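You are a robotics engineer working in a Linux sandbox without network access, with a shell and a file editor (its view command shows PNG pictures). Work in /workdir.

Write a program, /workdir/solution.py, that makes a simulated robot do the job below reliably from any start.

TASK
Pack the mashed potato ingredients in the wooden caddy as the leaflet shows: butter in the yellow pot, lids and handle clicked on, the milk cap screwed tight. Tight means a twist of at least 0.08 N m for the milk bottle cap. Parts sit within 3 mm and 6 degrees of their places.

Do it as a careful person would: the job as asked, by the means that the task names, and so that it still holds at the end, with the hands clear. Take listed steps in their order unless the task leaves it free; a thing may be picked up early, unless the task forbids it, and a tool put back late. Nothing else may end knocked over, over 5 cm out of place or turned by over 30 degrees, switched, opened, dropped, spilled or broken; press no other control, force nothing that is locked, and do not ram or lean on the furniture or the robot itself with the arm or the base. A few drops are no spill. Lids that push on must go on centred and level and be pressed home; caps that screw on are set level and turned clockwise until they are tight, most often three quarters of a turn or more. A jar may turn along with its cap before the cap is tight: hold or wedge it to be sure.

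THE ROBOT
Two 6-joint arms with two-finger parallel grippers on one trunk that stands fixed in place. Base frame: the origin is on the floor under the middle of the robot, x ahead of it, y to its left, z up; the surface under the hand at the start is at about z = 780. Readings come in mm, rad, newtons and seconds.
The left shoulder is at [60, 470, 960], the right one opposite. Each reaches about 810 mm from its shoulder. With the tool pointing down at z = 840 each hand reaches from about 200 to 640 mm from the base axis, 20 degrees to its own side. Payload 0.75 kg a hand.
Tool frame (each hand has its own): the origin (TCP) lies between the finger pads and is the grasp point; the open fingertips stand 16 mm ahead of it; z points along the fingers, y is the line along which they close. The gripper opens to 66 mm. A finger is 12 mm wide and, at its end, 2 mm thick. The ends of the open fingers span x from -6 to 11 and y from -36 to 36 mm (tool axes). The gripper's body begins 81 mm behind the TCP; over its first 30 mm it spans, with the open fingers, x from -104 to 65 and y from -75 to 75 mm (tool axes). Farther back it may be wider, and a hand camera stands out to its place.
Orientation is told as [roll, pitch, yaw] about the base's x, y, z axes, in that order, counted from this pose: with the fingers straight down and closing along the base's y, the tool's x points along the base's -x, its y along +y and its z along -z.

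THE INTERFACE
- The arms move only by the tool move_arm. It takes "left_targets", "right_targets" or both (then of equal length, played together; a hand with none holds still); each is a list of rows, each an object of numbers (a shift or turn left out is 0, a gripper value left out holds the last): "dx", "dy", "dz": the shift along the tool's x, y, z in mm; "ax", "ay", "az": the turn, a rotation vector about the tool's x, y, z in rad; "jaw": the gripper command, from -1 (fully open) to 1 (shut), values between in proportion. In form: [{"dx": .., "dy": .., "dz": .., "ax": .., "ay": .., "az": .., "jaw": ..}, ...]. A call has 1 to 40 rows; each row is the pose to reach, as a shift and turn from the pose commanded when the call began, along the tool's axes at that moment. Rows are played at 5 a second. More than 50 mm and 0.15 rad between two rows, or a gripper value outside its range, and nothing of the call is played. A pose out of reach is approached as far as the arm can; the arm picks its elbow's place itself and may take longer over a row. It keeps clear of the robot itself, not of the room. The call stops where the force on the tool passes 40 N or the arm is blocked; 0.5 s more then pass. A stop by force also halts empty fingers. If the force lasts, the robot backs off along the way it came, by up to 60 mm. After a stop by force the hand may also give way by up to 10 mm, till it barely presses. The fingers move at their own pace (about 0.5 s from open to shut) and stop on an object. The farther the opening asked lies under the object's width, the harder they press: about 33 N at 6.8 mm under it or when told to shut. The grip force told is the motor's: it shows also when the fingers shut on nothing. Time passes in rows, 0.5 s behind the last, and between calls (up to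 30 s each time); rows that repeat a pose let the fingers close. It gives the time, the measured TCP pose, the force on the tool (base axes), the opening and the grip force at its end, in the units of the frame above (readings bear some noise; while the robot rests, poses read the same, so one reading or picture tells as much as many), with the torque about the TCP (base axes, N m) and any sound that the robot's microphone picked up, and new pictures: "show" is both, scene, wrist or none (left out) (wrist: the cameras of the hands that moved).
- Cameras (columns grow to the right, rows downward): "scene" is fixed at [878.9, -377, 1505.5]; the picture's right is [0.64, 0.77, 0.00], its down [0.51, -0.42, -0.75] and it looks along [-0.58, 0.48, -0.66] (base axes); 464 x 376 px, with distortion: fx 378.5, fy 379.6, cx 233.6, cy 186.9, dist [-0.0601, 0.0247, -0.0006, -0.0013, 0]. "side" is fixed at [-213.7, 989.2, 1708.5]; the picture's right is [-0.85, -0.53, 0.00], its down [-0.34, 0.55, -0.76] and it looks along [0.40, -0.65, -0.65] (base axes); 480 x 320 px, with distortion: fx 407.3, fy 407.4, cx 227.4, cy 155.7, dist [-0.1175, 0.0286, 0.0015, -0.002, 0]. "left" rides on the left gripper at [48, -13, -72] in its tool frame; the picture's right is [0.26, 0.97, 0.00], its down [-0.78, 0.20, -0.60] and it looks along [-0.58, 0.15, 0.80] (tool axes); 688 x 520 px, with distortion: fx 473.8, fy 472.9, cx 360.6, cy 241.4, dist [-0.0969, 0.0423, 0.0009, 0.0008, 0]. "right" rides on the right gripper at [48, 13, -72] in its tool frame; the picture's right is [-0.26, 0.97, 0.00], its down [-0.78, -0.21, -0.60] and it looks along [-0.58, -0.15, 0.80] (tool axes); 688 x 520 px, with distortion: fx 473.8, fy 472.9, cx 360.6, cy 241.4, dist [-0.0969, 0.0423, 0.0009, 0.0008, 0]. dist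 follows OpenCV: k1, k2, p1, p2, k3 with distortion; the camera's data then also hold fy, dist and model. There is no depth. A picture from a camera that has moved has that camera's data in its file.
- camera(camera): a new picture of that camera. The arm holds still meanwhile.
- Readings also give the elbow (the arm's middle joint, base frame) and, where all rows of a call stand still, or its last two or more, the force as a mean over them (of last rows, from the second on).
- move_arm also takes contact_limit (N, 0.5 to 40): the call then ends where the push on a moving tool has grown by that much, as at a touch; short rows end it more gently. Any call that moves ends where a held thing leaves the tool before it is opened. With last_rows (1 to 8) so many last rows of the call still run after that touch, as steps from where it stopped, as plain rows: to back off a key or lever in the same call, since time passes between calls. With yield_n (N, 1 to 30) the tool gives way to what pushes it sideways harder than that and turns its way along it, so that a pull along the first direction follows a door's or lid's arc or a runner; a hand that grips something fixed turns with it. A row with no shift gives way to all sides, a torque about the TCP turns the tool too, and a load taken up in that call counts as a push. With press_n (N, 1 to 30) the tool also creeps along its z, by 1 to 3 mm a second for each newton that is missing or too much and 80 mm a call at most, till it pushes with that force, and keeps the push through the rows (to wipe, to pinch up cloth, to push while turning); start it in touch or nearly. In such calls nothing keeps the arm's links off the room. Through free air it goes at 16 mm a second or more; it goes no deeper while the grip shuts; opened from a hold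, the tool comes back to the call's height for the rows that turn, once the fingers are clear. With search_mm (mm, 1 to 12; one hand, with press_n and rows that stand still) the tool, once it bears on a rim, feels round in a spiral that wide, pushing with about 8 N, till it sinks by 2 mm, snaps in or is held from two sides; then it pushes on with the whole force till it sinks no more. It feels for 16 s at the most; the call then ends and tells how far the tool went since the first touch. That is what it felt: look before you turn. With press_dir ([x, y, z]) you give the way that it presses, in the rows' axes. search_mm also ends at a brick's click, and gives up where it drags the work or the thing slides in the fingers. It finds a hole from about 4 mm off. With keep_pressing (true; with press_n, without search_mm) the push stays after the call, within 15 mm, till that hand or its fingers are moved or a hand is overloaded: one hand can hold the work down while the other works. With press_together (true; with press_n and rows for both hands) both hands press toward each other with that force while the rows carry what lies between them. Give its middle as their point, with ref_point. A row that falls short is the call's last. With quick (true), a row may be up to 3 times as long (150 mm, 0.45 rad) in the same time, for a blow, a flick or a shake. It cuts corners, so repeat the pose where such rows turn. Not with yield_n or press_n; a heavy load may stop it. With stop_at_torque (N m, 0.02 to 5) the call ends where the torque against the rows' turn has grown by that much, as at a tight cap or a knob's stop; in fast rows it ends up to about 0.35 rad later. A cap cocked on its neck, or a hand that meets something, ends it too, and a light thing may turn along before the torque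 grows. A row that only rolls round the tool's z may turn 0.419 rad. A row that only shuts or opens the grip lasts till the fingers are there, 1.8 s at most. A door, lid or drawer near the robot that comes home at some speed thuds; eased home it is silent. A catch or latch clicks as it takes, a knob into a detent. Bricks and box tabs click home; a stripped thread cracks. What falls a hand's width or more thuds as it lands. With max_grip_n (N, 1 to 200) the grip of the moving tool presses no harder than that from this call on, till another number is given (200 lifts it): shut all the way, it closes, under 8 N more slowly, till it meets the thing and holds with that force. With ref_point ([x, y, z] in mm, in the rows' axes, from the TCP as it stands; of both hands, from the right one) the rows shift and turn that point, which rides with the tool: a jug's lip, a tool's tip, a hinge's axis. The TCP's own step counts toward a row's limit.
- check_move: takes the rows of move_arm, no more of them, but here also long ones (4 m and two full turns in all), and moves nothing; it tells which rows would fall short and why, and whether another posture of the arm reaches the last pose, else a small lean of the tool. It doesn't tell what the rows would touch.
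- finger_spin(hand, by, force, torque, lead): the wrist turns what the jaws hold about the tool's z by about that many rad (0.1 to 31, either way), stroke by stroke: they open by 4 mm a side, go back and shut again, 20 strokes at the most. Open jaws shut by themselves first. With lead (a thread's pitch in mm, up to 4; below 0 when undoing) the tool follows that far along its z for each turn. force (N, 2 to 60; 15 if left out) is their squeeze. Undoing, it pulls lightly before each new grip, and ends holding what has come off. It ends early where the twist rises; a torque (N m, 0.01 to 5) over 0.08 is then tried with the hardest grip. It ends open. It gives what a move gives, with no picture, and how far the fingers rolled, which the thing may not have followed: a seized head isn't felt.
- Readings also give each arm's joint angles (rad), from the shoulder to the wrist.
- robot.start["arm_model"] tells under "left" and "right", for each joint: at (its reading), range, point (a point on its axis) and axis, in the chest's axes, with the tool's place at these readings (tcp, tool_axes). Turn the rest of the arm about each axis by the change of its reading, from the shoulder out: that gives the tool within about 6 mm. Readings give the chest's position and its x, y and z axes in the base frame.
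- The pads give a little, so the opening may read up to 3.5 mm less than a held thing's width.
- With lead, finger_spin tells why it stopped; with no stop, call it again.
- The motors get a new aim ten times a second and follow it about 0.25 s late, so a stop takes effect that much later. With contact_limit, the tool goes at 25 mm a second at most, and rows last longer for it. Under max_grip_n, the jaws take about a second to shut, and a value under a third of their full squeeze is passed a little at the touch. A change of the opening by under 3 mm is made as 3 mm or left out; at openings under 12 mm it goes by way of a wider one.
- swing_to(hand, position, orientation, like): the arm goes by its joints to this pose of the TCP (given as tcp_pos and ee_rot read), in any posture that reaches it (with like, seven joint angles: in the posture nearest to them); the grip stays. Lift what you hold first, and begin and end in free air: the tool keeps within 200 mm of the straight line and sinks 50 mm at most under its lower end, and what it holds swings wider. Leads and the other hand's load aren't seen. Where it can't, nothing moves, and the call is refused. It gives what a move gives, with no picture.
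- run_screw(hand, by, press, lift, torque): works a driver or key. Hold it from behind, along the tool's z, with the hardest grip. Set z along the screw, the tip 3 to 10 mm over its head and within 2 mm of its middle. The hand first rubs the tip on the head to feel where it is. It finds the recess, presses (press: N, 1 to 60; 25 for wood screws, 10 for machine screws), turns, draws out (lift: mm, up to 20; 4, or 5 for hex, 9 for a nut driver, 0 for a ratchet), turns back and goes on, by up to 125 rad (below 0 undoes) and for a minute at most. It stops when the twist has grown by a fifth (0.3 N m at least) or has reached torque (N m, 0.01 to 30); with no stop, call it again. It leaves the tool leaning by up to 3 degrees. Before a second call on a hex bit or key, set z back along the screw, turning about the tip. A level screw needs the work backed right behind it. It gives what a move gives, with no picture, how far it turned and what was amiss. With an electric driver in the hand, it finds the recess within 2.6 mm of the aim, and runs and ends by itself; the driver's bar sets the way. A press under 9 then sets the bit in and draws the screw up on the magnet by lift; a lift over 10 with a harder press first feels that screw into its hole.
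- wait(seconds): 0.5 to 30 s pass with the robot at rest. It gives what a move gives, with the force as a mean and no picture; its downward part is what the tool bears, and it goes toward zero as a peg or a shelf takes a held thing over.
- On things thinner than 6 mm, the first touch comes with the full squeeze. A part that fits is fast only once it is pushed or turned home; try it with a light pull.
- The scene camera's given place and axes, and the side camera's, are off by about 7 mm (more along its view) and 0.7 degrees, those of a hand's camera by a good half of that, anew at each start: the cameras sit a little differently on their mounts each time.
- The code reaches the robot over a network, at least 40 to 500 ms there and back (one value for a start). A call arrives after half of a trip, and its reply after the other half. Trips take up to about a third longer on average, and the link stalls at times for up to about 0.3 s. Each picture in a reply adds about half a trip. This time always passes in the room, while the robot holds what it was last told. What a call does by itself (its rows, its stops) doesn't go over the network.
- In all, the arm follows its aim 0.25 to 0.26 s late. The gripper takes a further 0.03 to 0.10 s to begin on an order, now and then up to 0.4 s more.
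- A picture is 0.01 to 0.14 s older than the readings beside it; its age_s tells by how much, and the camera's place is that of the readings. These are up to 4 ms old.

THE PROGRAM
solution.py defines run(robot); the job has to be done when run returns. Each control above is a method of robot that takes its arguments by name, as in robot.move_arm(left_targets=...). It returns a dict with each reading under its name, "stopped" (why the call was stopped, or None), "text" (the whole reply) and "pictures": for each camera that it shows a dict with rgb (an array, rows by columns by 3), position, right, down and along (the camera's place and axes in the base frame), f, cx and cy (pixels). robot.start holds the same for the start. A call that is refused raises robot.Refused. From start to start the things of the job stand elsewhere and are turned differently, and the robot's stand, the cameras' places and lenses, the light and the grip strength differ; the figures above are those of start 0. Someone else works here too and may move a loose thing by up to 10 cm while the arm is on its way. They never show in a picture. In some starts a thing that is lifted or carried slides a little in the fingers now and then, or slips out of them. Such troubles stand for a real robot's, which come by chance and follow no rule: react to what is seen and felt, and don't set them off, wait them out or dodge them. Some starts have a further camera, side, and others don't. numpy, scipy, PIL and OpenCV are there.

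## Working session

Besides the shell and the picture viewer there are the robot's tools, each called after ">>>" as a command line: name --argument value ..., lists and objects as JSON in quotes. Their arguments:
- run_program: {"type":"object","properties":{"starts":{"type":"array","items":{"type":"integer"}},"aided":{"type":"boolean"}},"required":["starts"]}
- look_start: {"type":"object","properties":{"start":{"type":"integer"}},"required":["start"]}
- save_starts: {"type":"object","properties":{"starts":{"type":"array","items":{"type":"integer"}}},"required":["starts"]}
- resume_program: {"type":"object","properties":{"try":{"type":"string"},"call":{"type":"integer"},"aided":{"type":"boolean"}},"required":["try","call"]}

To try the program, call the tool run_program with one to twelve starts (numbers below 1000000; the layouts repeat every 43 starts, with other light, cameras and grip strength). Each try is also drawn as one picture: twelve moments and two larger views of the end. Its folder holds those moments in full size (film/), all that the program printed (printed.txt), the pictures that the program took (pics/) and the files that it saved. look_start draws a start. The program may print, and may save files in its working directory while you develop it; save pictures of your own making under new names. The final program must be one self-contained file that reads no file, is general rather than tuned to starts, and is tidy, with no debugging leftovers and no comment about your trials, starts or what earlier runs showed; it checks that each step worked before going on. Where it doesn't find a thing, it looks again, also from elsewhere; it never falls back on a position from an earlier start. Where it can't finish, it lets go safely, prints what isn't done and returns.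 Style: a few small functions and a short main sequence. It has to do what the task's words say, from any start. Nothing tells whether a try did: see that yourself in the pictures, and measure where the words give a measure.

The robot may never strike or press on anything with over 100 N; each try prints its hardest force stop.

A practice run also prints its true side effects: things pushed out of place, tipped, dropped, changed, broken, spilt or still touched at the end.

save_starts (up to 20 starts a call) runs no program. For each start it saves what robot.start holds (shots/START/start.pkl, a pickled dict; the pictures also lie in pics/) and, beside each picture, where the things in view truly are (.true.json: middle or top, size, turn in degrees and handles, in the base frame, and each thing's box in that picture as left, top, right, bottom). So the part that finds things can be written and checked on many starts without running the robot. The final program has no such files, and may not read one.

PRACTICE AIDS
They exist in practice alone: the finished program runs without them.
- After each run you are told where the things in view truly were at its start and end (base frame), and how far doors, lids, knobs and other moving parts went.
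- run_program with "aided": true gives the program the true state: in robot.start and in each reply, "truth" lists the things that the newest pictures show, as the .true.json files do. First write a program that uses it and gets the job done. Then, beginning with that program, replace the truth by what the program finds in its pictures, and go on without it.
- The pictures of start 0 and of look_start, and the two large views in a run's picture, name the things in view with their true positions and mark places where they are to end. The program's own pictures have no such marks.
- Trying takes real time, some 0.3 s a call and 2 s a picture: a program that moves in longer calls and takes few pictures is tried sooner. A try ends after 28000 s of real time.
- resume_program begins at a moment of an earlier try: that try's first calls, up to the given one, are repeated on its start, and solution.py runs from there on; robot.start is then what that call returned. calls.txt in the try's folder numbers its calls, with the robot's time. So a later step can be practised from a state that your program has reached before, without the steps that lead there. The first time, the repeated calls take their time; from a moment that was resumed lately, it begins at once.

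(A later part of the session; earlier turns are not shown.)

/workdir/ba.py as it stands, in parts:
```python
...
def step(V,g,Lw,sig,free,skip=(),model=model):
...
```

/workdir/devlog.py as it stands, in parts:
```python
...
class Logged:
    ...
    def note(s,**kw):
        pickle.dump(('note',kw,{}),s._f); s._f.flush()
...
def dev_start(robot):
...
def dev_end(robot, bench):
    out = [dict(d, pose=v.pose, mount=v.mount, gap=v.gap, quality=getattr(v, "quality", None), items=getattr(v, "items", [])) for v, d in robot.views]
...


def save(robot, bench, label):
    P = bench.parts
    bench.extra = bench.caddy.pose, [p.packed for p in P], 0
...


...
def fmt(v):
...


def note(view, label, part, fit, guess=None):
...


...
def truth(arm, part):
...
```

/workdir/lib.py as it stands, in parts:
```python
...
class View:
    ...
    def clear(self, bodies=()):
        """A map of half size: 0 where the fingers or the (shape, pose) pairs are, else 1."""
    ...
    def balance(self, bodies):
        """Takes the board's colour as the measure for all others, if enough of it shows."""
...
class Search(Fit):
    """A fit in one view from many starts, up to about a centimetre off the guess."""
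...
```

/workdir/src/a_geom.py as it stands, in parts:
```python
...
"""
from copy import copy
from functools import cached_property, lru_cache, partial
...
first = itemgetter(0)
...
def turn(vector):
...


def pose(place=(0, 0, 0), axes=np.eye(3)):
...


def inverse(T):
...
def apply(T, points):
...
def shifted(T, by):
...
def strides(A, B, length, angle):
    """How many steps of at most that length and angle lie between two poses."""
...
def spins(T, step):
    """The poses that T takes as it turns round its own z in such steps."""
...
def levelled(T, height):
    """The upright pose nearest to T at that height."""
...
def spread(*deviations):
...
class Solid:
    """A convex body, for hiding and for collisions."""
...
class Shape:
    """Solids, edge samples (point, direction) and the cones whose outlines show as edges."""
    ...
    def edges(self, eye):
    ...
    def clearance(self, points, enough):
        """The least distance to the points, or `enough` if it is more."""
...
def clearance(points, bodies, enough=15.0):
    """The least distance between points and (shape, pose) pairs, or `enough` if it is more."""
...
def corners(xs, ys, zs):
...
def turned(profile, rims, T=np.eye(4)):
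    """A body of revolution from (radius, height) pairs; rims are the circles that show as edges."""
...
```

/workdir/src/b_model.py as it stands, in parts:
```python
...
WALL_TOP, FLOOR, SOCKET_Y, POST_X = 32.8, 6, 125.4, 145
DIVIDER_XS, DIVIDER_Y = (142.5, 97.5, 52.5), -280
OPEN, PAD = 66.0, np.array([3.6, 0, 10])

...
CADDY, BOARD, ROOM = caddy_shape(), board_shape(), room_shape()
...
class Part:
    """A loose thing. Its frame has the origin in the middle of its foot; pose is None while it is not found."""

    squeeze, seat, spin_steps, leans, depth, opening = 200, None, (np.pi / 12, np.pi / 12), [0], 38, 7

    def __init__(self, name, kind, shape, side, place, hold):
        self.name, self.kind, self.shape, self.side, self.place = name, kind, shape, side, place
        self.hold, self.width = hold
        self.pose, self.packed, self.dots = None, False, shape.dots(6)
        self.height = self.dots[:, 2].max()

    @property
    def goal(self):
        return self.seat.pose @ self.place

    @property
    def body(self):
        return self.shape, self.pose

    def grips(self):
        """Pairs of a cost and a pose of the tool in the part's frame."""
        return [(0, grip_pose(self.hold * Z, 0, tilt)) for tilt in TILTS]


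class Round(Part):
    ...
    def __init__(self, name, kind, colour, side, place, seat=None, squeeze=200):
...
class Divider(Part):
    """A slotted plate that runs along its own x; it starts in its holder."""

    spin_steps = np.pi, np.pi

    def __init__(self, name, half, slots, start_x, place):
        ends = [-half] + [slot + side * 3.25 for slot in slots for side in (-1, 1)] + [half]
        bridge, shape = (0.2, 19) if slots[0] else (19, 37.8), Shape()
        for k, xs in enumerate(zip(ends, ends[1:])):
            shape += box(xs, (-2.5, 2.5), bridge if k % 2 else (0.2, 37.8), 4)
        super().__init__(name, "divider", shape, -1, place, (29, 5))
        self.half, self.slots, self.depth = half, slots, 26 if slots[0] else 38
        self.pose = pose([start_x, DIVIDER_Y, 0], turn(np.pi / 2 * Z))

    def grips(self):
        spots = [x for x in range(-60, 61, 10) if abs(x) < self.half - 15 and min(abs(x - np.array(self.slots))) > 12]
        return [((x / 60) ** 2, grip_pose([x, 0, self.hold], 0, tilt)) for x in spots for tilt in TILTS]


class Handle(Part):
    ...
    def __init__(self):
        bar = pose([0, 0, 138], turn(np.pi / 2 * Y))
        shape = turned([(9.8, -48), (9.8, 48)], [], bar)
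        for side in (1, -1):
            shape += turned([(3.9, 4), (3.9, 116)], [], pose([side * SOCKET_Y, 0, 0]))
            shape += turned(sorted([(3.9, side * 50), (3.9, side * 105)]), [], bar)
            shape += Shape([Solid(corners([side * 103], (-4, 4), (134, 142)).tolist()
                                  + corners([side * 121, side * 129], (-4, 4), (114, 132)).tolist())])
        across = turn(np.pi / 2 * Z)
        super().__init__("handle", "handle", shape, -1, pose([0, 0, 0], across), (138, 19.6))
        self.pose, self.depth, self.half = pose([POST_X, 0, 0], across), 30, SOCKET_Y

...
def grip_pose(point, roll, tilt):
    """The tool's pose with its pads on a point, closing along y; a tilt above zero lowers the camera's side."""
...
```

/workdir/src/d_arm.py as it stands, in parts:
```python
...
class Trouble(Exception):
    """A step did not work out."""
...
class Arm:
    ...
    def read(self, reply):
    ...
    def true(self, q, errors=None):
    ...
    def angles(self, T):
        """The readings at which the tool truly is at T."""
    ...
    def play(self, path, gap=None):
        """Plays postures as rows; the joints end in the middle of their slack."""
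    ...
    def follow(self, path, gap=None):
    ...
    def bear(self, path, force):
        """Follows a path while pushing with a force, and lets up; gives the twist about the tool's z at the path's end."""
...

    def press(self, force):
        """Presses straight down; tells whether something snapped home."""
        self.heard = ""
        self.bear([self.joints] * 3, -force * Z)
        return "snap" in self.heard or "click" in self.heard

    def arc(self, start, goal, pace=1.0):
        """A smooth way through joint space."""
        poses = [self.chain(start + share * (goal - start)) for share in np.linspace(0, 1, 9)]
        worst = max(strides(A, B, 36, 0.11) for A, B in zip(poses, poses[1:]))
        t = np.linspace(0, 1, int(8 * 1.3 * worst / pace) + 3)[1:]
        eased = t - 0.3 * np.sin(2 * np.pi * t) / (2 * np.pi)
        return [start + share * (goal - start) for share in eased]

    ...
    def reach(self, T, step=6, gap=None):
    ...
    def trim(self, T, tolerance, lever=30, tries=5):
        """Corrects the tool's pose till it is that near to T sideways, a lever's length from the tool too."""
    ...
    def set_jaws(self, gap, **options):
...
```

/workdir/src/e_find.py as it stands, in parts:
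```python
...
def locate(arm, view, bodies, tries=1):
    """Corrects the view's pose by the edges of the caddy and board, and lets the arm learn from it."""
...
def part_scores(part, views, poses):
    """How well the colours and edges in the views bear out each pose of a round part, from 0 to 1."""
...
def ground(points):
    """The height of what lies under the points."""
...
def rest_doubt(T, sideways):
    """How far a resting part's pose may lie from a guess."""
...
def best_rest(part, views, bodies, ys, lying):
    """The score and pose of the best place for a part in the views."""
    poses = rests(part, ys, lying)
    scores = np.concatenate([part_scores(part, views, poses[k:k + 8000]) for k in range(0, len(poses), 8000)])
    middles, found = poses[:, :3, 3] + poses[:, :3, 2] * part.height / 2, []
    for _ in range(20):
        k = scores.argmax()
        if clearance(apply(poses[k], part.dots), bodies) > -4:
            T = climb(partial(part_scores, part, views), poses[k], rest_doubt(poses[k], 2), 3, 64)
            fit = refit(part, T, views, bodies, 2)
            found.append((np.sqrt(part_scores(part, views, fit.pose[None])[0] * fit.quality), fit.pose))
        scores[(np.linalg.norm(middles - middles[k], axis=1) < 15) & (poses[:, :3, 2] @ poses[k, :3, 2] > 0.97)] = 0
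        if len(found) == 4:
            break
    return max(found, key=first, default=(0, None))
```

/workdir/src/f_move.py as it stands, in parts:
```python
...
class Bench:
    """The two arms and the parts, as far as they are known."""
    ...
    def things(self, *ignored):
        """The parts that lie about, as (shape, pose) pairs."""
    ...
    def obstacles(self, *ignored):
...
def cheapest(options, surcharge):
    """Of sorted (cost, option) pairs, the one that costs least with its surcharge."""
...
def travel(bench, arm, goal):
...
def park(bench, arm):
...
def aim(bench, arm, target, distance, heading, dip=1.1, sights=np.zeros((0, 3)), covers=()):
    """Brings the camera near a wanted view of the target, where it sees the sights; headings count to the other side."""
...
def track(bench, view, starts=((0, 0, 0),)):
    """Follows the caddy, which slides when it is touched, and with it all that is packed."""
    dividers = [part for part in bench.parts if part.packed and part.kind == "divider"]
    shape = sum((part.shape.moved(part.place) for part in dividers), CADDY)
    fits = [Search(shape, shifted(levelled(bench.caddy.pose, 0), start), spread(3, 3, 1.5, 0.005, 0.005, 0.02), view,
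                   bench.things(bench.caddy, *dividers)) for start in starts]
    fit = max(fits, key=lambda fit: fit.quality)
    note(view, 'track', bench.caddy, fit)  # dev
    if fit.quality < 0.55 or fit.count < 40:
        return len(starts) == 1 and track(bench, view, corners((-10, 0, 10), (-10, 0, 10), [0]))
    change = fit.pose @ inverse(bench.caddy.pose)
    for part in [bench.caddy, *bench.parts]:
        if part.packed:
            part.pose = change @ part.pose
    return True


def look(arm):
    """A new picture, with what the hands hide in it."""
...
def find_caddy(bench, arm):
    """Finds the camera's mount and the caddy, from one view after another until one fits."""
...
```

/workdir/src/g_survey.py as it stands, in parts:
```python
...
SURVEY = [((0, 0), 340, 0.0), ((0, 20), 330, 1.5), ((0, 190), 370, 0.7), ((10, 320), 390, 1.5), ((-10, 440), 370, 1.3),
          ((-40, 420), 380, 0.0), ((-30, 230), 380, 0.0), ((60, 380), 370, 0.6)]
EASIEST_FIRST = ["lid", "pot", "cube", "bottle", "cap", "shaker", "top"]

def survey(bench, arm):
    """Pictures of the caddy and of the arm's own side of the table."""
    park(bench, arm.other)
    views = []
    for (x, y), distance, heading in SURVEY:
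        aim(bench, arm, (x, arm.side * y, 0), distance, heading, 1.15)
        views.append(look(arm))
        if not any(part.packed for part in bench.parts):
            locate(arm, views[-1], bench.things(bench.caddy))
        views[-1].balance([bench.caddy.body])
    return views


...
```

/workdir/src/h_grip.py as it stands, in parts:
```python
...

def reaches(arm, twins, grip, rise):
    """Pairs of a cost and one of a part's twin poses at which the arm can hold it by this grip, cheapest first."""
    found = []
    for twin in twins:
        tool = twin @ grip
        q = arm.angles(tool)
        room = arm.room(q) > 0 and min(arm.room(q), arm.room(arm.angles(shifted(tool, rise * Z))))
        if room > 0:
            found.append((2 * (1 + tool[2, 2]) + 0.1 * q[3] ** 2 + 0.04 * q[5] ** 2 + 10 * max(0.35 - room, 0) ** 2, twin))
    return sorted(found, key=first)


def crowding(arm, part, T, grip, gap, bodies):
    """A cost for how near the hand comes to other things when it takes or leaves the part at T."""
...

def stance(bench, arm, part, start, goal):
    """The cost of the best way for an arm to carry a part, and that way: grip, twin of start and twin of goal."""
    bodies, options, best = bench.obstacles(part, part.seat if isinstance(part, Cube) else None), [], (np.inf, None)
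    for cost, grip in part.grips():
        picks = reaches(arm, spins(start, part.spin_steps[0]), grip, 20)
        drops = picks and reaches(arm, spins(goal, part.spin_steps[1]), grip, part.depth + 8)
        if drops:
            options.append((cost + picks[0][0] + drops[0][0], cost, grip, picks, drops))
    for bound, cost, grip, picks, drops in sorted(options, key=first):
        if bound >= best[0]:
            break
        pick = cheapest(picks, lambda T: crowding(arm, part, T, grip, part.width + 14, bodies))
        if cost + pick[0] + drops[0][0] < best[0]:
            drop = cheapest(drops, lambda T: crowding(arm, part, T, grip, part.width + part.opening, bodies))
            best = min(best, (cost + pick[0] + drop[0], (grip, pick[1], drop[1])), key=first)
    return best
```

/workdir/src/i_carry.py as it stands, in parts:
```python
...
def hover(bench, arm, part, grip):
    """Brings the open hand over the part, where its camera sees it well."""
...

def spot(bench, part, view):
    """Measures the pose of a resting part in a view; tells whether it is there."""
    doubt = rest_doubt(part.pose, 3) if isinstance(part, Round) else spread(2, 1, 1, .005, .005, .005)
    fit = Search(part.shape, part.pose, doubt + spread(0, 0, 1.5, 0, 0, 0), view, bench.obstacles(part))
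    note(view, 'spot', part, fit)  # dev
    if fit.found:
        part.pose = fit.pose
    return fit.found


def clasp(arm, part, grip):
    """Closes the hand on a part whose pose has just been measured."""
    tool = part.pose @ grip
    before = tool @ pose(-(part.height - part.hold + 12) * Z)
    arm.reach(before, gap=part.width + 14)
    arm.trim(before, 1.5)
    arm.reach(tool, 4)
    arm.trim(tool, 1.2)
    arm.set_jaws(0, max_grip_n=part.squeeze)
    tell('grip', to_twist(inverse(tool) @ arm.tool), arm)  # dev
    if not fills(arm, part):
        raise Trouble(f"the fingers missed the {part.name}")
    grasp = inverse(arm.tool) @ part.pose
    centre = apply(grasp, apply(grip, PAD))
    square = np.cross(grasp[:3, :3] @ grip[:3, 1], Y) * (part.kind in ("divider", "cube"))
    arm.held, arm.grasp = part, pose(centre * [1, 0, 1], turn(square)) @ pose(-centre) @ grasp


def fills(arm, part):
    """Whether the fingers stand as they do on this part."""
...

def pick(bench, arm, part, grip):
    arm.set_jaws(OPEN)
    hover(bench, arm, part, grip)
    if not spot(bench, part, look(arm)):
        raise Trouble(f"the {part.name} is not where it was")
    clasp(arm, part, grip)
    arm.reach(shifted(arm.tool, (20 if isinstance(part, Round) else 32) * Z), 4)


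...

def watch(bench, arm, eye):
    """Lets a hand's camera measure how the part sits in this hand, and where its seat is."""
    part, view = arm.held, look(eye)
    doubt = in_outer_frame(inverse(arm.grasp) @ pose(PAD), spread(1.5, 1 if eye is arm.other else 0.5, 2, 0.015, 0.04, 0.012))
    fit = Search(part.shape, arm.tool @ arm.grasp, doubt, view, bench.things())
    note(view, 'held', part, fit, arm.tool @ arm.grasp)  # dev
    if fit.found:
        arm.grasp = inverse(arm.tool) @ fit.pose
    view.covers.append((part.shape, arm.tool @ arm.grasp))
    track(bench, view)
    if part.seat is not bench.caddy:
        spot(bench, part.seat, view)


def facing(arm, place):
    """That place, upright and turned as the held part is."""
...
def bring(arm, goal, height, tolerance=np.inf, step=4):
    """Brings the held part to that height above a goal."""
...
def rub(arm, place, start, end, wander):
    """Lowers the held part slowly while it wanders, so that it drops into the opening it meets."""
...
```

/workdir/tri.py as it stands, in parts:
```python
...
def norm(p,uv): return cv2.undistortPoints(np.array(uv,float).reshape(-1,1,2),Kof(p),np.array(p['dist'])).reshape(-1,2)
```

```bash
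cd /workdir
python3 - <<'E'
s=open('src/b_model.py').read()
a=s.index("        bar = pose([0, 0, 138]"); b=s.index("    def grips(self):\n        return [(0, grip_pose(self.hold * Z, roll")
s=s[:a]+'''        bar = pose([0, 0, 140], turn(np.pi / 2 * Y))
        shape = turned([(9.4, -47), (9.4, 47)], [(9.4, -47), (9.4, 47)], bar)
        for side in (1, -1):
            shape += turned([(3.8, 2), (3.8, 118)], [], pose([side * SOCKET_Y, 0, 0]))
            shape += turned(sorted([(3.8, side * 50), (3.8, side * 105)]), [], bar)
            shape += Shape([Solid(corners([side * 103], (-4, 4), (136, 144)).tolist()
                                  + corners([side * 121, side * 129], (-4, 4), (116, 136)).tolist())])
        across = turn(np.pi / 2 * Z)
        super().__init__("handle", "handle", shape, -1, pose([0, 0, 8], across), (140, 19.4))
        self.pose, self.depth, self.half = pose([POST_X, 0, 0], across), 23, SOCKET_Y

'''+s[b:]
s=s.replace("self.pose, self.packed, self.dots = None, False, shape.dots(6)","self.pose, self.packed, self.missed, self.dots = None, False, [], shape.dots(6)")
s=s.replace('''    def grips(self):
        """Pairs of a cost''','''    def lose(self, place):
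        """Notes that the part is no longer at the place where it was last known to be."""
        self.missed.append(place[:3, 3])
        self.pose = None

    def grips(self):
        """Pairs of a cost''')
s=s.replace("    spin_steps = np.pi, np.pi\n\n    def __init__(self, name, half","    spin_steps, leans = (np.pi, np.pi), [0, 0.05, -0.05, 0.1, -0.1]\n\n    def __init__(self, name, half")
s=s.replace("OPEN, PAD = 66.0, np.array([3.6, 0, 10])","OPEN, PAD, TIP = 66.0, np.array([3.6, 0, 10]), np.array([3.6, 0, 16])")
open('src/b_model.py','w').write(s)

s=open('src/a_geom.py').read()
s=s.replace("from copy import copy","from collections import namedtuple\nfrom contextlib import suppress\nfrom copy import copy")
open('src/a_geom.py','w').write(s)

s=open('src/d_arm.py').read()
a=s.index("    def press(self"); b=s.index("    def arc(")
s=s[:a]+'''    def press(self, forces):
        """Presses straight down with one force after another; tells whether the last part gripped has snapped home."""
        for force in takewhile(lambda force: "snap" not in self.heard, forces):
            self.bear([self.joints] * 3, -force * Z)
            print('    press', force, self.heard)  # dev
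        return "snap" in self.heard

'''+s[b:]
open('src/d_arm.py','w').write(s)

s=open('src/e_find.py').read()
s=s.replace("            found.append((np.sqrt(part_scores(part, views, fit.pose[None])[0] * fit.quality), fit.pose))",
"""            misses = sum(np.linalg.norm(place - fit.pose[:3, 3]) < 12 for place in part.missed)
            found.append((np.sqrt(part_scores(part, views, fit.pose[None])[0] * fit.quality) - 0.06 * misses, fit.pose))""")
open('src/e_find.py','w').write(s)

s=open('src/g_survey.py').read()
s=s[:s.index("def survey(")]+'''def survey(bench, arm, stops):
    """Pictures of the arm's own side of the table; they calibrate the arm as long as nothing is packed."""
    park(bench, arm.other)
    arm.set_jaws(OPEN)
    views = []
    for (x, y), distance, heading in stops:
        aim(bench, arm, (x, arm.side * y, 0), distance, heading, 1.15)
        views.append(look(arm))
        if not any(part.packed for part in bench.parts):
            locate(arm, views[-1], bench.things(bench.caddy))
        views[-1].balance([bench.caddy.body])
    return views


def seek(bench, part, views, ys, enough):
    """Takes the likeliest place for a part between two values of y as its pose, if it scores enough."""
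    for view in views:
        view.mask = view.clear(bench.things(part, bench.caddy))
    bodies = bench.things(part) + [(BOARD, np.eye(4))]
    score, T = best_rest(part, views, bodies, ys, False)
    if score < 0.6 and part.height > 40:
        score, T = max((score, T), best_rest(part, views, bodies, ys, True), key=first)
    print('    seek', part.name, '%.2f' % score, T is not None and fmt([*T[:3, 3], np.degrees(np.arccos(T[2, 2]))]))  # dev
    part.pose = T if score > enough else None
    return score > enough


def find_parts(bench, arm):
    """Surveys one side of the table for the parts that belong there."""
    views = survey(bench, arm, SURVEY)
    lost = [part for part in bench.parts if part.pose is None and part.side == arm.side]
    for part in sorted(lost, key=lambda part: (EASIEST_FIRST.index(part.kind), part.name)):
        seek(bench, part, views, (-20 * arm.side, 540 * arm.side), 0.4)


def find_again(bench, part):
    """Looks for a part round the place where it was last known to be, then on both sides of the table."""
    if not isinstance(part, Round):
        raise Trouble(f"the {part.name} is lost")
    for x, y, _ in part.missed[-1:]:
        arm = bench.arms[int(y < 0)]
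        views = survey(bench, arm, [((x, abs(y)), 340, heading) for heading in (0, 0.75, 1.5)])
        if seek(bench, part, views, (y - 140, y + 140), 0.52):
            return
    for arm in bench.arms[::part.side]:
        if seek(bench, part, survey(bench, arm, SURVEY), (-120 * arm.side, 600 * arm.side), 0.42):
            return
    raise Trouble(f"the {part.name} is not to be seen")
'''
open('src/g_survey.py','w').write(s)

s=open('src/h_grip.py').read()
s=s[:s.index("def stance(")]+'''def stance(bench, arm, part, start, end):
    """The cheapest way for an arm to carry a part between two poses."""
    bodies = bench.obstacles(part, part.seat if part.kind == "cube" else None)
    options, best, pivot = [], Carry(np.inf, arm, None, start, end), part.hold * Z
    starts = [(20 * abs(lean), spins(start @ pose(pivot, turn(lean * X)) @ pose(-pivot), part.spin_steps[0]))
              for lean in part.leans]
    for (cost, grip), (strain, twins) in product(part.grips(), starts):
        picks = reaches(arm, twins, grip, 25)
        drops = picks and reaches(arm, spins(end, part.spin_steps[1]), grip, part.depth + 15, part.kind == "cap")
        if drops:
            options.append((cost + strain + picks[0][0] + drops[0][0], cost + strain, grip, picks, drops))
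    for bound, cost, grip, picks, drops in takewhile(lambda option: option[0] < best.cost, sorted(options, key=first)):
        pick = cheapest(picks, lambda T: crowding(arm, part, T, grip, part.width + 14, bodies))
        if cost + pick[0] + drops[0][0] < best.cost:
            drop = cheapest(drops, lambda T: crowding(arm, part, T, grip, part.width + part.opening, bodies))
            best = min(best, Carry(cost + pick[0] + drop[0], arm, grip, pick[1], drop[1]), key=first)
    return best


def best_stance(bench, part, start, end):
    return min((stance(bench, arm, part, start, end) for arm in bench.arms), key=first)


def stations(bench, part, near, lying=False):
    """Free places on the board where a part can be put down for a new grip, nearest to a point first."""
    axes = [turn(spin * Z) for spin in (np.arange(4) * np.pi / 4 if part.kind == "divider" else [0])]
    if lying:
        axes = [turn(heading * Z) @ turn(-np.pi / 2 * Y) for heading in (0.7, -0.7)]
    bodies, found = bench.obstacles(part), []
    for x, y, R in product(range(-100, 160, 20), range(-400, 401, 25), axes):
        dots = apply(pose([x, y, 0], R), part.dots)
        if (ground(dots) == 0).all() and clearance(dots * [1, 1, 0] + 20 * Z, bodies, 19) > 17:
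            found.append(pose([x, y, lying * part.width / 2], R))
    return sorted(found, key=lambda T: np.linalg.norm(T[:2, 3] - near[:2]))


def plan(bench, part):
    """The next carry: straight to the part's place if that is handy, else to a station; tells which of the two."""
    direct = best_stance(bench, part, part.pose, part.goal)
    if direct.cost < 2.5 or part.kind == "handle":
        return direct, True
    relays = [(direct.cost - 1, direct, True)]
    for station in stations(bench, part, (part.pose + part.goal)[:3, 3] / 2 - 150 * X)[:90:3]:
        carry = best_stance(bench, part, part.pose, station)
        if carry.cost < min(relays, key=first)[0]:
            relays.append((carry.cost + best_stance(bench, part, station, part.goal).cost, carry, False))
        if sum(relay[0] < np.inf for relay in relays) > 4:
            break
    if min(relays, key=first)[0] == np.inf and part.pose[2, 2] < 0.3:
        turns = [best_stance(bench, part, part.pose, T) for T in stations(bench, part, part.pose[:3, 3] / 2, True)[:12]]
        relays += [(carry.cost, carry, False) for carry in turns]
    return min(relays, key=first)[1:]
'''
s=s.replace('''def reaches(arm, twins, grip, rise):
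    """Pairs of a cost and one of a part's twin poses at which the arm can hold it by this grip, cheapest first."""
    found = []
    for twin in twins:
        tool = twin @ grip
        q = arm.angles(tool)
        room = arm.room(q) > 0 and min(arm.room(q), arm.room(arm.angles(shifted(tool, rise * Z))))
''','''Carry = namedtuple("Carry", "cost arm grip start end")


def reaches(arm, twins, grip, rise, turning=False):
    """Pairs of a cost and one of a part's twin poses at which the arm can hold it by this grip, cheapest first."""
    found = []
    for twin in twins:
        tool = twin @ grip
        q = arm.angles(tool)
        others = [shifted(tool, rise * Z)] + [twin @ pose(axes=turn(spin * Z)) @ grip for spin in (0.5, -0.5) * turning]
        room = arm.room(q) > 0 and min(arm.room(q), *(arm.room(arm.angles(T)) for T in others))
''')
open('src/h_grip.py','w').write(s)

s=open('src/i_carry.py').read()
a=s.index("def spot("); b=s.index("def clasp(")
s=s[:a]+'''def spot(bench, part, view):
    """Measures the pose of a resting part in a view; tells whether it is there."""
    doubt = rest_doubt(part.pose, 3) if isinstance(part, Round) else spread(2, 2, 1, 0.005, 0.005, 0.01)
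    bodies = bench.obstacles(part)
    if part.kind == "cube" and part.packed:
        bodies = bench.obstacles(part, part.seat) + [(part.seat.shape, shifted(part.seat.pose, -22 * Z))]
    fit = Search(part.shape, part.pose, doubt + spread(0, 0, 0.5 if part.packed else 1.5, 0, 0, 0), view, bodies)
    note(view, 'spot', part, fit)  # dev
    if fit.found:
        part.pose = fit.pose
    return fit.found


'''+s[b:]
a=s.index("def pick("); b=s.index("def watch(")
s=s[:a]+'''def take(bench, part, carry):
    """Looks at a part from close by and grips it."""
    arm, lean = carry.arm, inverse(part.pose) @ carry.start
    park(bench, arm.other)
    arm.set_jaws(OPEN)
    hover(bench, arm, part, lean @ carry.grip)
    view = look(arm)
    if part.packed:
        track(bench, view)
    if not spot(bench, part, view):
        if isinstance(part, Round) and not part.packed:
            part.lose(part.pose)
        raise Trouble(f"the {part.name} is not where it was")
    part.pose, arm.heard = part.pose @ lean, ""
    clasp(arm, part, carry.grip)


def withdraw(arm, part):
    arm.set_jaws(part.width + part.opening)
    arm.reach(arm.tool @ pose(-(part.height - part.hold + 20) * Z), 4)
    arm.set_jaws(OPEN)


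def release(arm):
    part, arm.held = arm.held, None
    part.pose = arm.tool @ arm.grasp
    withdraw(arm, part)


def lift_to(bench, arm, end):
    """Lifts the held part clear and carries it to above a pose."""
    part = arm.held
    arm.reach(shifted(arm.tool, (20 if isinstance(part, Round) else 32) * Z), 4)
    travel(bench, arm, arm.angles(shifted(end, (part.depth + 15) * Z) @ inverse(arm.grasp)))


def set_down(arm, end):
    bring(arm, end, 8, 2.5)
    bring(arm, end, 0, step=2)
    arm.bear([arm.joints], -2 * Z)
    part = arm.held
    release(arm)
    part.pose = end


'''+s[b:]
s=s.replace('''    if not fills(arm, part):
        raise Trouble(f"the fingers missed''','''    if not fills(arm, part):
        withdraw(arm, part)
        raise Trouble(f"the fingers missed''')
open('src/i_carry.py','w').write(s)
E
cat > src/j_fit.py <<'E'


# ---------------------------------------------------------------- fitting parts

SHARES = np.linspace(0, 1, 36)[1:, None]
SWAY = np.sin(7 * np.pi * SHARES)
SPIRAL = SHARES * np.c_[np.cos(8 * np.pi * SHARES), np.sin(8 * np.pi * SHARES)]


def askew(part, along, near_across, near_height, far_across, far_height):
    """A long part's pose in its goal's frame, from a shift along it and the places of its two ends."""
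    yaw, pitch = np.array([near_across - far_across, near_height - far_height]) / (2 * part.half)
    return pose([along, (near_across + far_across) / 2, (near_height + far_height) / 2], turn([0, -pitch, yaw]))


def divider_move(part, near, far):
    """Start, end and wander of a divider's next rub: over the crossing, one end after the other, then down."""
    middle = (near + far) / 2
    if not part.slots[0] and middle > 35:
        return (0, 0, 41, 0, 41), (0, 0, 30, 0, 30), SWAY * (1.2, 2.5, 0, 2.5, 0)
    if near > 22:
        return (-1, 0, 27, 0, 33), (-1, 0, 17, 0, 29), SWAY * (0, 4.5, 0, -1.5, 0)
    if far > 22:
        return (1.5, 0, 19, 0, 29), (1.5, 0, 18, 0, 17), SWAY * (0, 0, 0, 4.5, 0)
    return (0, 0, middle, 0, middle), (0, 0, -5, 0, -5), SWAY * (0, 1.5, 0, 1.5, 0)


def handle_move(part, near, far):
    """The same for the handle: one leg after the other, then down."""
    if near > 19:
        return (0, 0, 26, 0, 34), (0, 0, 15, 0, 27), 3.5 * SPIRAL @ np.eye(2, 5)
    if far > 19:
        return (0, 0, 15, 0, 27), (0, 0, 13, 0, 13), SWAY * (0, 0, 0, 3.5, 0)
    return (0, 0, near, 0, far), (0, 0, 0, 0, 0), SWAY * (0, 1, 0, 1, 0)


def slot_in(bench, arm, part, move, slack):
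    """Works a long part into its place, while the other hand watches its ends."""
    sights = apply(part.goal, corners(np.linspace(-part.half, part.half, 7), [0], [25, 45, 65]))
    if part.kind == "handle":
        sights = apply(part.goal, corners((-part.half, part.half), [0], [28, 45, 70, 100]))
        aim(bench, arm.other, part.goal[:3, 3] + 55 * Z, 330, 0.2, 0.7, sights, bench.things())
    else:
        aim(bench, arm.other, part.goal[:3, 3] + 25 * Z, 270, 0.9 if part.slots[0] else 0.5, 0.85, sights)
    for attempt in range(20):
        watch(bench, arm, arm.other)
        goal = min(spins(part.goal, np.pi), key=lambda T: T[:3, 0] @ (T - arm.base)[:3, 3])
        now = inverse(goal) @ arm.tool @ arm.grasp
        flip = pose(axes=turn(np.pi * (now[0, 0] < 0) * Z))
        ends = apply(now @ flip, np.outer([part.half, -part.half], X))
        print('   ends', np.round(ends[0] - [part.half, 0, 0], 1), np.round(ends[1] - [-part.half, 0, 0], 1))  # dev
        if ends[:, 2].max() < slack:
            return
        if attempt % 7 == 6:
            bring(arm, goal @ flip, part.depth + 8)
        else:
            rub(arm, lambda *numbers: goal @ askew(part, *numbers) @ flip, *move(part, *ends[:, 2]))
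    raise Trouble(f"the {part.name} does not go in")


def fit_divider(bench, arm, part):
    slot_in(bench, arm, part, divider_move, 3)
    drift = levelled(bench.caddy.pose, 0)
    if strides(np.eye(4), drift, 12, 0.08) > 1:
        arm.reach(inverse(drift) @ arm.tool, 2)
        carry_along(bench, inverse(drift))
        watch(bench, arm, arm.other)
    release(arm)


def push_home(bench, arm, part):
    """Presses the held part till it snaps: in the grip, then, harder than the grip can hold, with the fingertips."""
    if arm.press((8, 14, 19)):
        return
    grip = inverse(arm.grasp)
    release(arm)
    tips = pose(apply(part.goal, (part.height + 2) * Z), arm.tool[:3, :3]) @ pose(-TIP)
    arm.set_jaws(5)
    arm.reach(shifted(tips, 8 * Z))
    arm.trim(shifted(tips, 8 * Z), 1.5)
    arm.reach(tips, 2)
    with suppress(Trouble):
        arm.press((20, 26, 31, 36))
    arm.reach(shifted(tips, 25 * Z))
    arm.set_jaws(OPEN)
    if "snap" not in arm.heard:
        raise Trouble(f"the {part.name} does not snap home")
    part.pose = part.goal


def fit_handle(bench, arm, part):
    slot_in(bench, arm, part, handle_move, 7)
    push_home(bench, arm, part)


def fit_lid(bench, arm, part):
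    watch(bench, arm, arm)
    goal = facing(arm, part.goal)
    bring(arm, goal, 11, 0.8)
    bring(arm, goal, 0, step=2.5)
    push_home(bench, arm, part)


def fit_pot(bench, arm, part):
    watch(bench, arm, arm)
    bring(arm, facing(arm, part.goal), part.depth + 8, 2.5)


def fit_butter(bench, arm, part):
    watch(bench, arm, arm)
    goal = facing(arm, part.goal)
    bring(arm, goal, 29, 0.8)
    bring(arm, goal, 2, step=2.5)
    release(arm)


def fit_shaker(bench, arm, part):
    for radius in (1.5, 3, 2, 4, 3):
        bring(arm, facing(arm, part.goal), 17)
        watch(bench, arm, arm)
        goal = facing(arm, part.goal)
        rub(arm, lambda *by: shifted(goal, by), (0, 0, 11), (0, 0, 3), radius * SPIRAL @ np.eye(2, 3))
        bring(arm, goal, -1)
        if (arm.tool @ arm.grasp - goal)[2, 3] < 5:
            return release(arm)
    raise Trouble(f"the {part.name} does not go into its ring")


def sweep(bench, arm, place):
    """The postures before and after a place, clockwise, through which the hand can turn what it holds there."""
    bodies = bench.obstacles(arm.held.seat) + arm.other.bodies
    free = lambda q: arm.room(q) > -0.03 and clearance(arm.dots(q), bodies) > 5
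    posture = lambda spin: arm.angles(place @ pose(axes=turn(spin * Z)) @ inverse(arm.grasp))
    back, on = (list(takewhile(free, map(posture, side * np.arange(0.05, 1.3, 0.1)))) for side in (1, -1))
    return back[::-1], on


def fit_cap(bench, arm, part):
    """Turns the cap on in strokes, with the bottle pressed down and wedged in a corner, till the twist stays high."""
    watch(bench, arm, arm)
    goal = facing(arm, part.goal)
    bring(arm, goal, 15, 0.8)
    bring(arm, goal, 3, step=2.5)
    arm.bear([arm.joints] + sweep(bench, arm, shifted(goal, 3 * Z))[1], -6 * Z)
    corner = pose(apply(part.seat.goal, [-10, 10, part.place[2, 3] + 1]), goal[:3, :3])
    bring(arm, facing(arm, corner), 1)
    stroke, turns, tight = sum(sweep(bench, arm, corner), []), 0, 0
    while tight < 2:
        if turns > 4 or len(stroke) < 5:
            raise Trouble("the cap does not get tight")
        arm.set_jaws(part.width + 10)
        arm.play([q for q in stroke[::-1] if q[5] < arm.joints[5]] + stroke[:1])
        arm.trim(arm.true(stroke[0]), 1.5)
        arm.set_jaws(0)
        twist = arm.bear(stroke, (-2.5, 2.5, -13 if turns < 2.2 else -18))
        turns, tight = turns + 0.1 * len(stroke) / (2 * np.pi), (tight + 1) * (twist > 0.125)
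        print('    stroke', len(stroke), 'turns %.2f twist %.2f' % (turns, twist), arm.gap, arm.heard)  # dev


FITS = {"divider": fit_divider, "pot": fit_pot, "cube": fit_butter, "lid": fit_lid, "bottle": fit_pot, "cap": fit_cap,
        "shaker": fit_shaker, "top": fit_lid, "handle": fit_handle}
E
cat > src/k_pack.py <<'E'


# ---------------------------------------------------------------- packing

LOOSE = ("pot", "lid", "bottle", "cap")


def home_of(part):
    """Where a part belongs once all that is under it stands in its place."""
    return home_of(part.seat) @ part.place if part.seat else part.pose


def stand(arm, part):
    """Stands the held part, with what it is fastened to, in the middle of its cell."""
    bring(arm, facing(arm, home_of(part)), 1.5, 0.8)
    release(arm)


def offset(bench, arm, part, view):
    """How far a packed part stands from its place, as a view shows it; None if it doesn't show."""
    home = home_of(part)
    part.pose = pose([*part.pose[:2, 3], home[2, 3] - 19 * (part.kind == "cube")], home[:3, :3] @ levelled(part.pose, 0)[:3, :3])
    if not spot(bench, part, view):
        return None
    if part.kind in ("lid", "cap", "top"):
        part.seat.pose = part.pose @ inverse(part.place)
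    print('    off', fmt((part.pose - home)[:3, 3])); truth(arm, part)  # dev
    return np.linalg.norm((part.pose - home)[:2, 3])


def deliver(bench, part):
    """Carries a part one stage on; tells whether it is then packed."""
    if part.pose is None:
        find_again(bench, part)
    carry, direct = plan(bench, part)
    print(part.name, carry.arm.hand, direct, 'cost %.2f' % carry.cost, carry.grip is not None and 'tilt %.0f' % np.degrees(np.arccos(-carry.grip[2, 2])), 't%.0f' % carry.arm.reply['time'], 'call', bench.robot.n + bench.robot.n0)  # dev
    if carry.grip is None:
        raise Trouble(f"no hand can carry the {part.name}")
    arm = carry.arm
    take(bench, part, carry)
    lift_to(bench, arm, carry.end)
    if not direct:
        set_down(arm, carry.end)
        return False
    FITS[part.kind](bench, arm, part)
    if arm.held and part.kind in LOOSE:
        stand(arm, part)
    elif arm.held:
        release(arm)
    part.packed = True
    if not isinstance(part, Round):
        part.pose = part.goal
        return True
    view = look(arm)
    track(bench, view)
    miss = offset(bench, arm, part, view)
    if miss is None and part.kind != "cube":
        part.packed = False
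        raise Trouble(f"the {part.name} is not seen in its place")
    part.miss = miss
    return True


def centre(bench, part, tolerance):
    """Grips a packed part again and shifts it, if it stands too far from its place; tells whether it is near enough."""
    if part.kind not in LOOSE or part.miss < tolerance:
        return True
    carry = best_stance(bench, part, part.pose, part.pose)
    if carry.grip is None:
        raise Trouble(f"no hand can shift the {part.name}")
    take(bench, part, carry)
    stand(carry.arm, part)
    view = look(carry.arm)
    track(bench, view)
    part.miss = offset(bench, carry.arm, part, view) or part.miss
    return part.miss < tolerance


def let_go(bench, arm):
    """Frees a hand after a mishap: what it still holds is left at its place, or else stood on the board."""
    part = arm.held
    here = arm.tool @ arm.grasp
    if not fills(arm, part):
        arm.held = None
        part.packed = False
        return part.lose(here)
    if np.linalg.norm((here - part.goal)[:2, 3]) < 20 and (here - part.goal)[2, 3] < 6:
        return release(arm)
    ends = [part.pose] if part.kind == "handle" else stations(bench, part, here[:3, 3])
    for end in (T for station in ends for T in spins(station, part.spin_steps[1])):
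        grip = inverse(arm.grasp)
        if reaches(arm, [end], grip, part.depth + 15) and crowding(arm, part, end, grip, part.width + 14, bench.obstacles()) < 1:
            lift_to(bench, arm, end)
            return set_down(arm, end)
    raise Trouble(f"there is no place to put the {part.name} down")


def persist(bench, step, *arguments, tries=8):
    """Repeats a step till it says that it is done, and clears up after each mishap."""
    for attempt in range(tries):
        try:
            for arm in bench.arms:
                if arm.held:
                    let_go(bench, arm)
            if step(bench, *arguments):
                return
        except Trouble as trouble:
            print("Trying again:", trouble)
    raise Trouble(f"{tries} tries were not enough")


def get_ready(bench):
    for arm in bench.arms:
        arm.follow(arm.arc(arm.joints, arm.home))
    for arm in bench.arms:
        find_caddy(bench, arm)
        find_parts(bench, arm)
        park(bench, arm)
E
cat > t_c.py <<'E'


def run(robot):
    robot = dev_start(robot); bench = Bench(robot)
    try:
        get_ready(bench)
        for part in bench.parts:
            save(robot, bench, part.name)
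            persist(bench, deliver, part, tries=5)
            persist(bench, centre, part, 1.8, tries=4)
        save(robot, bench, 'end')
        for arm in bench.arms: park(bench, arm)
    finally:
        dev_end(robot, bench)
E
python3 - <<'E'
s=open('/workdir/src/f_move.py').read()
s=s.replace('''    change = fit.pose @ inverse(bench.caddy.pose)
    for part in [bench.caddy, *bench.parts]:
        if part.packed:
            part.pose = change @ part.pose
    return True
''','''    carry_along(bench, fit.pose @ inverse(bench.caddy.pose))
    return True


def carry_along(bench, change):
    for part in [bench.caddy, *bench.parts]:
        if part.packed:
            part.pose = change @ part.pose
''')
open('/workdir/src/f_move.py','w').write(s)
s=open('/workdir/src/b_model.py').read()
s=s.replace("squeeze, seat, spin_steps, leans, depth, opening = 200, None, (np.pi / 12, np.pi / 12), [0], 38, 7","squeeze, seat, spin_steps, leans, depth, opening, miss = 200, None, (np.pi / 12, np.pi / 12), [0], 38, 7, 0")
open('/workdir/src/b_model.py','w').write(s)
E
./build.sh t_c.py; cat pl.py
```

```text
1835 solution.py
from dv import *
import sys,time,tr
def bench_for(r,s,found=True):
    d=rundir(r); L=loadlog.load(d); _,A=pickle.load(open(d+'/views.pkl','rb'))
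    class R: start=L[0][2]
    b=Bench(R)
    for a,(base,e,m,sg) in zip(b.arms,A): a.base,a.errors,a.mount,a.sightings=base,e,m,sg
    F=pickle.load(open('v/found%d.pkl'%s,'rb'))
    for p in b.parts:
        if isinstance(p,Round): p.pose=F[p.name]
    return b
if __name__=='__main__':
  for r,s in [x for x in SETS if str(x[1]) in sys.argv[1:] or len(sys.argv)<2]:
    b=bench_for(r,s); out=[]; t=time.time()
    for p in b.parts:
        a=b.arms[p.side<0]; c,w=stance(b,a,p,p.pose,p.goal)
        if w is None: out.append('%s NONE'%p.name); p.pose=p.goal; continue
        g,A,B=w; out.append('%s %.1f t%d'%(p.name[0]+p.name.split()[-1][:3],c,np.degrees(np.arccos(-(B@g)[2,2])))); p.pose=B
    print(s,tr.origin(s)[:2],'%.0fs'%(time.time()-t),'; '.join(out),flush=True)
```

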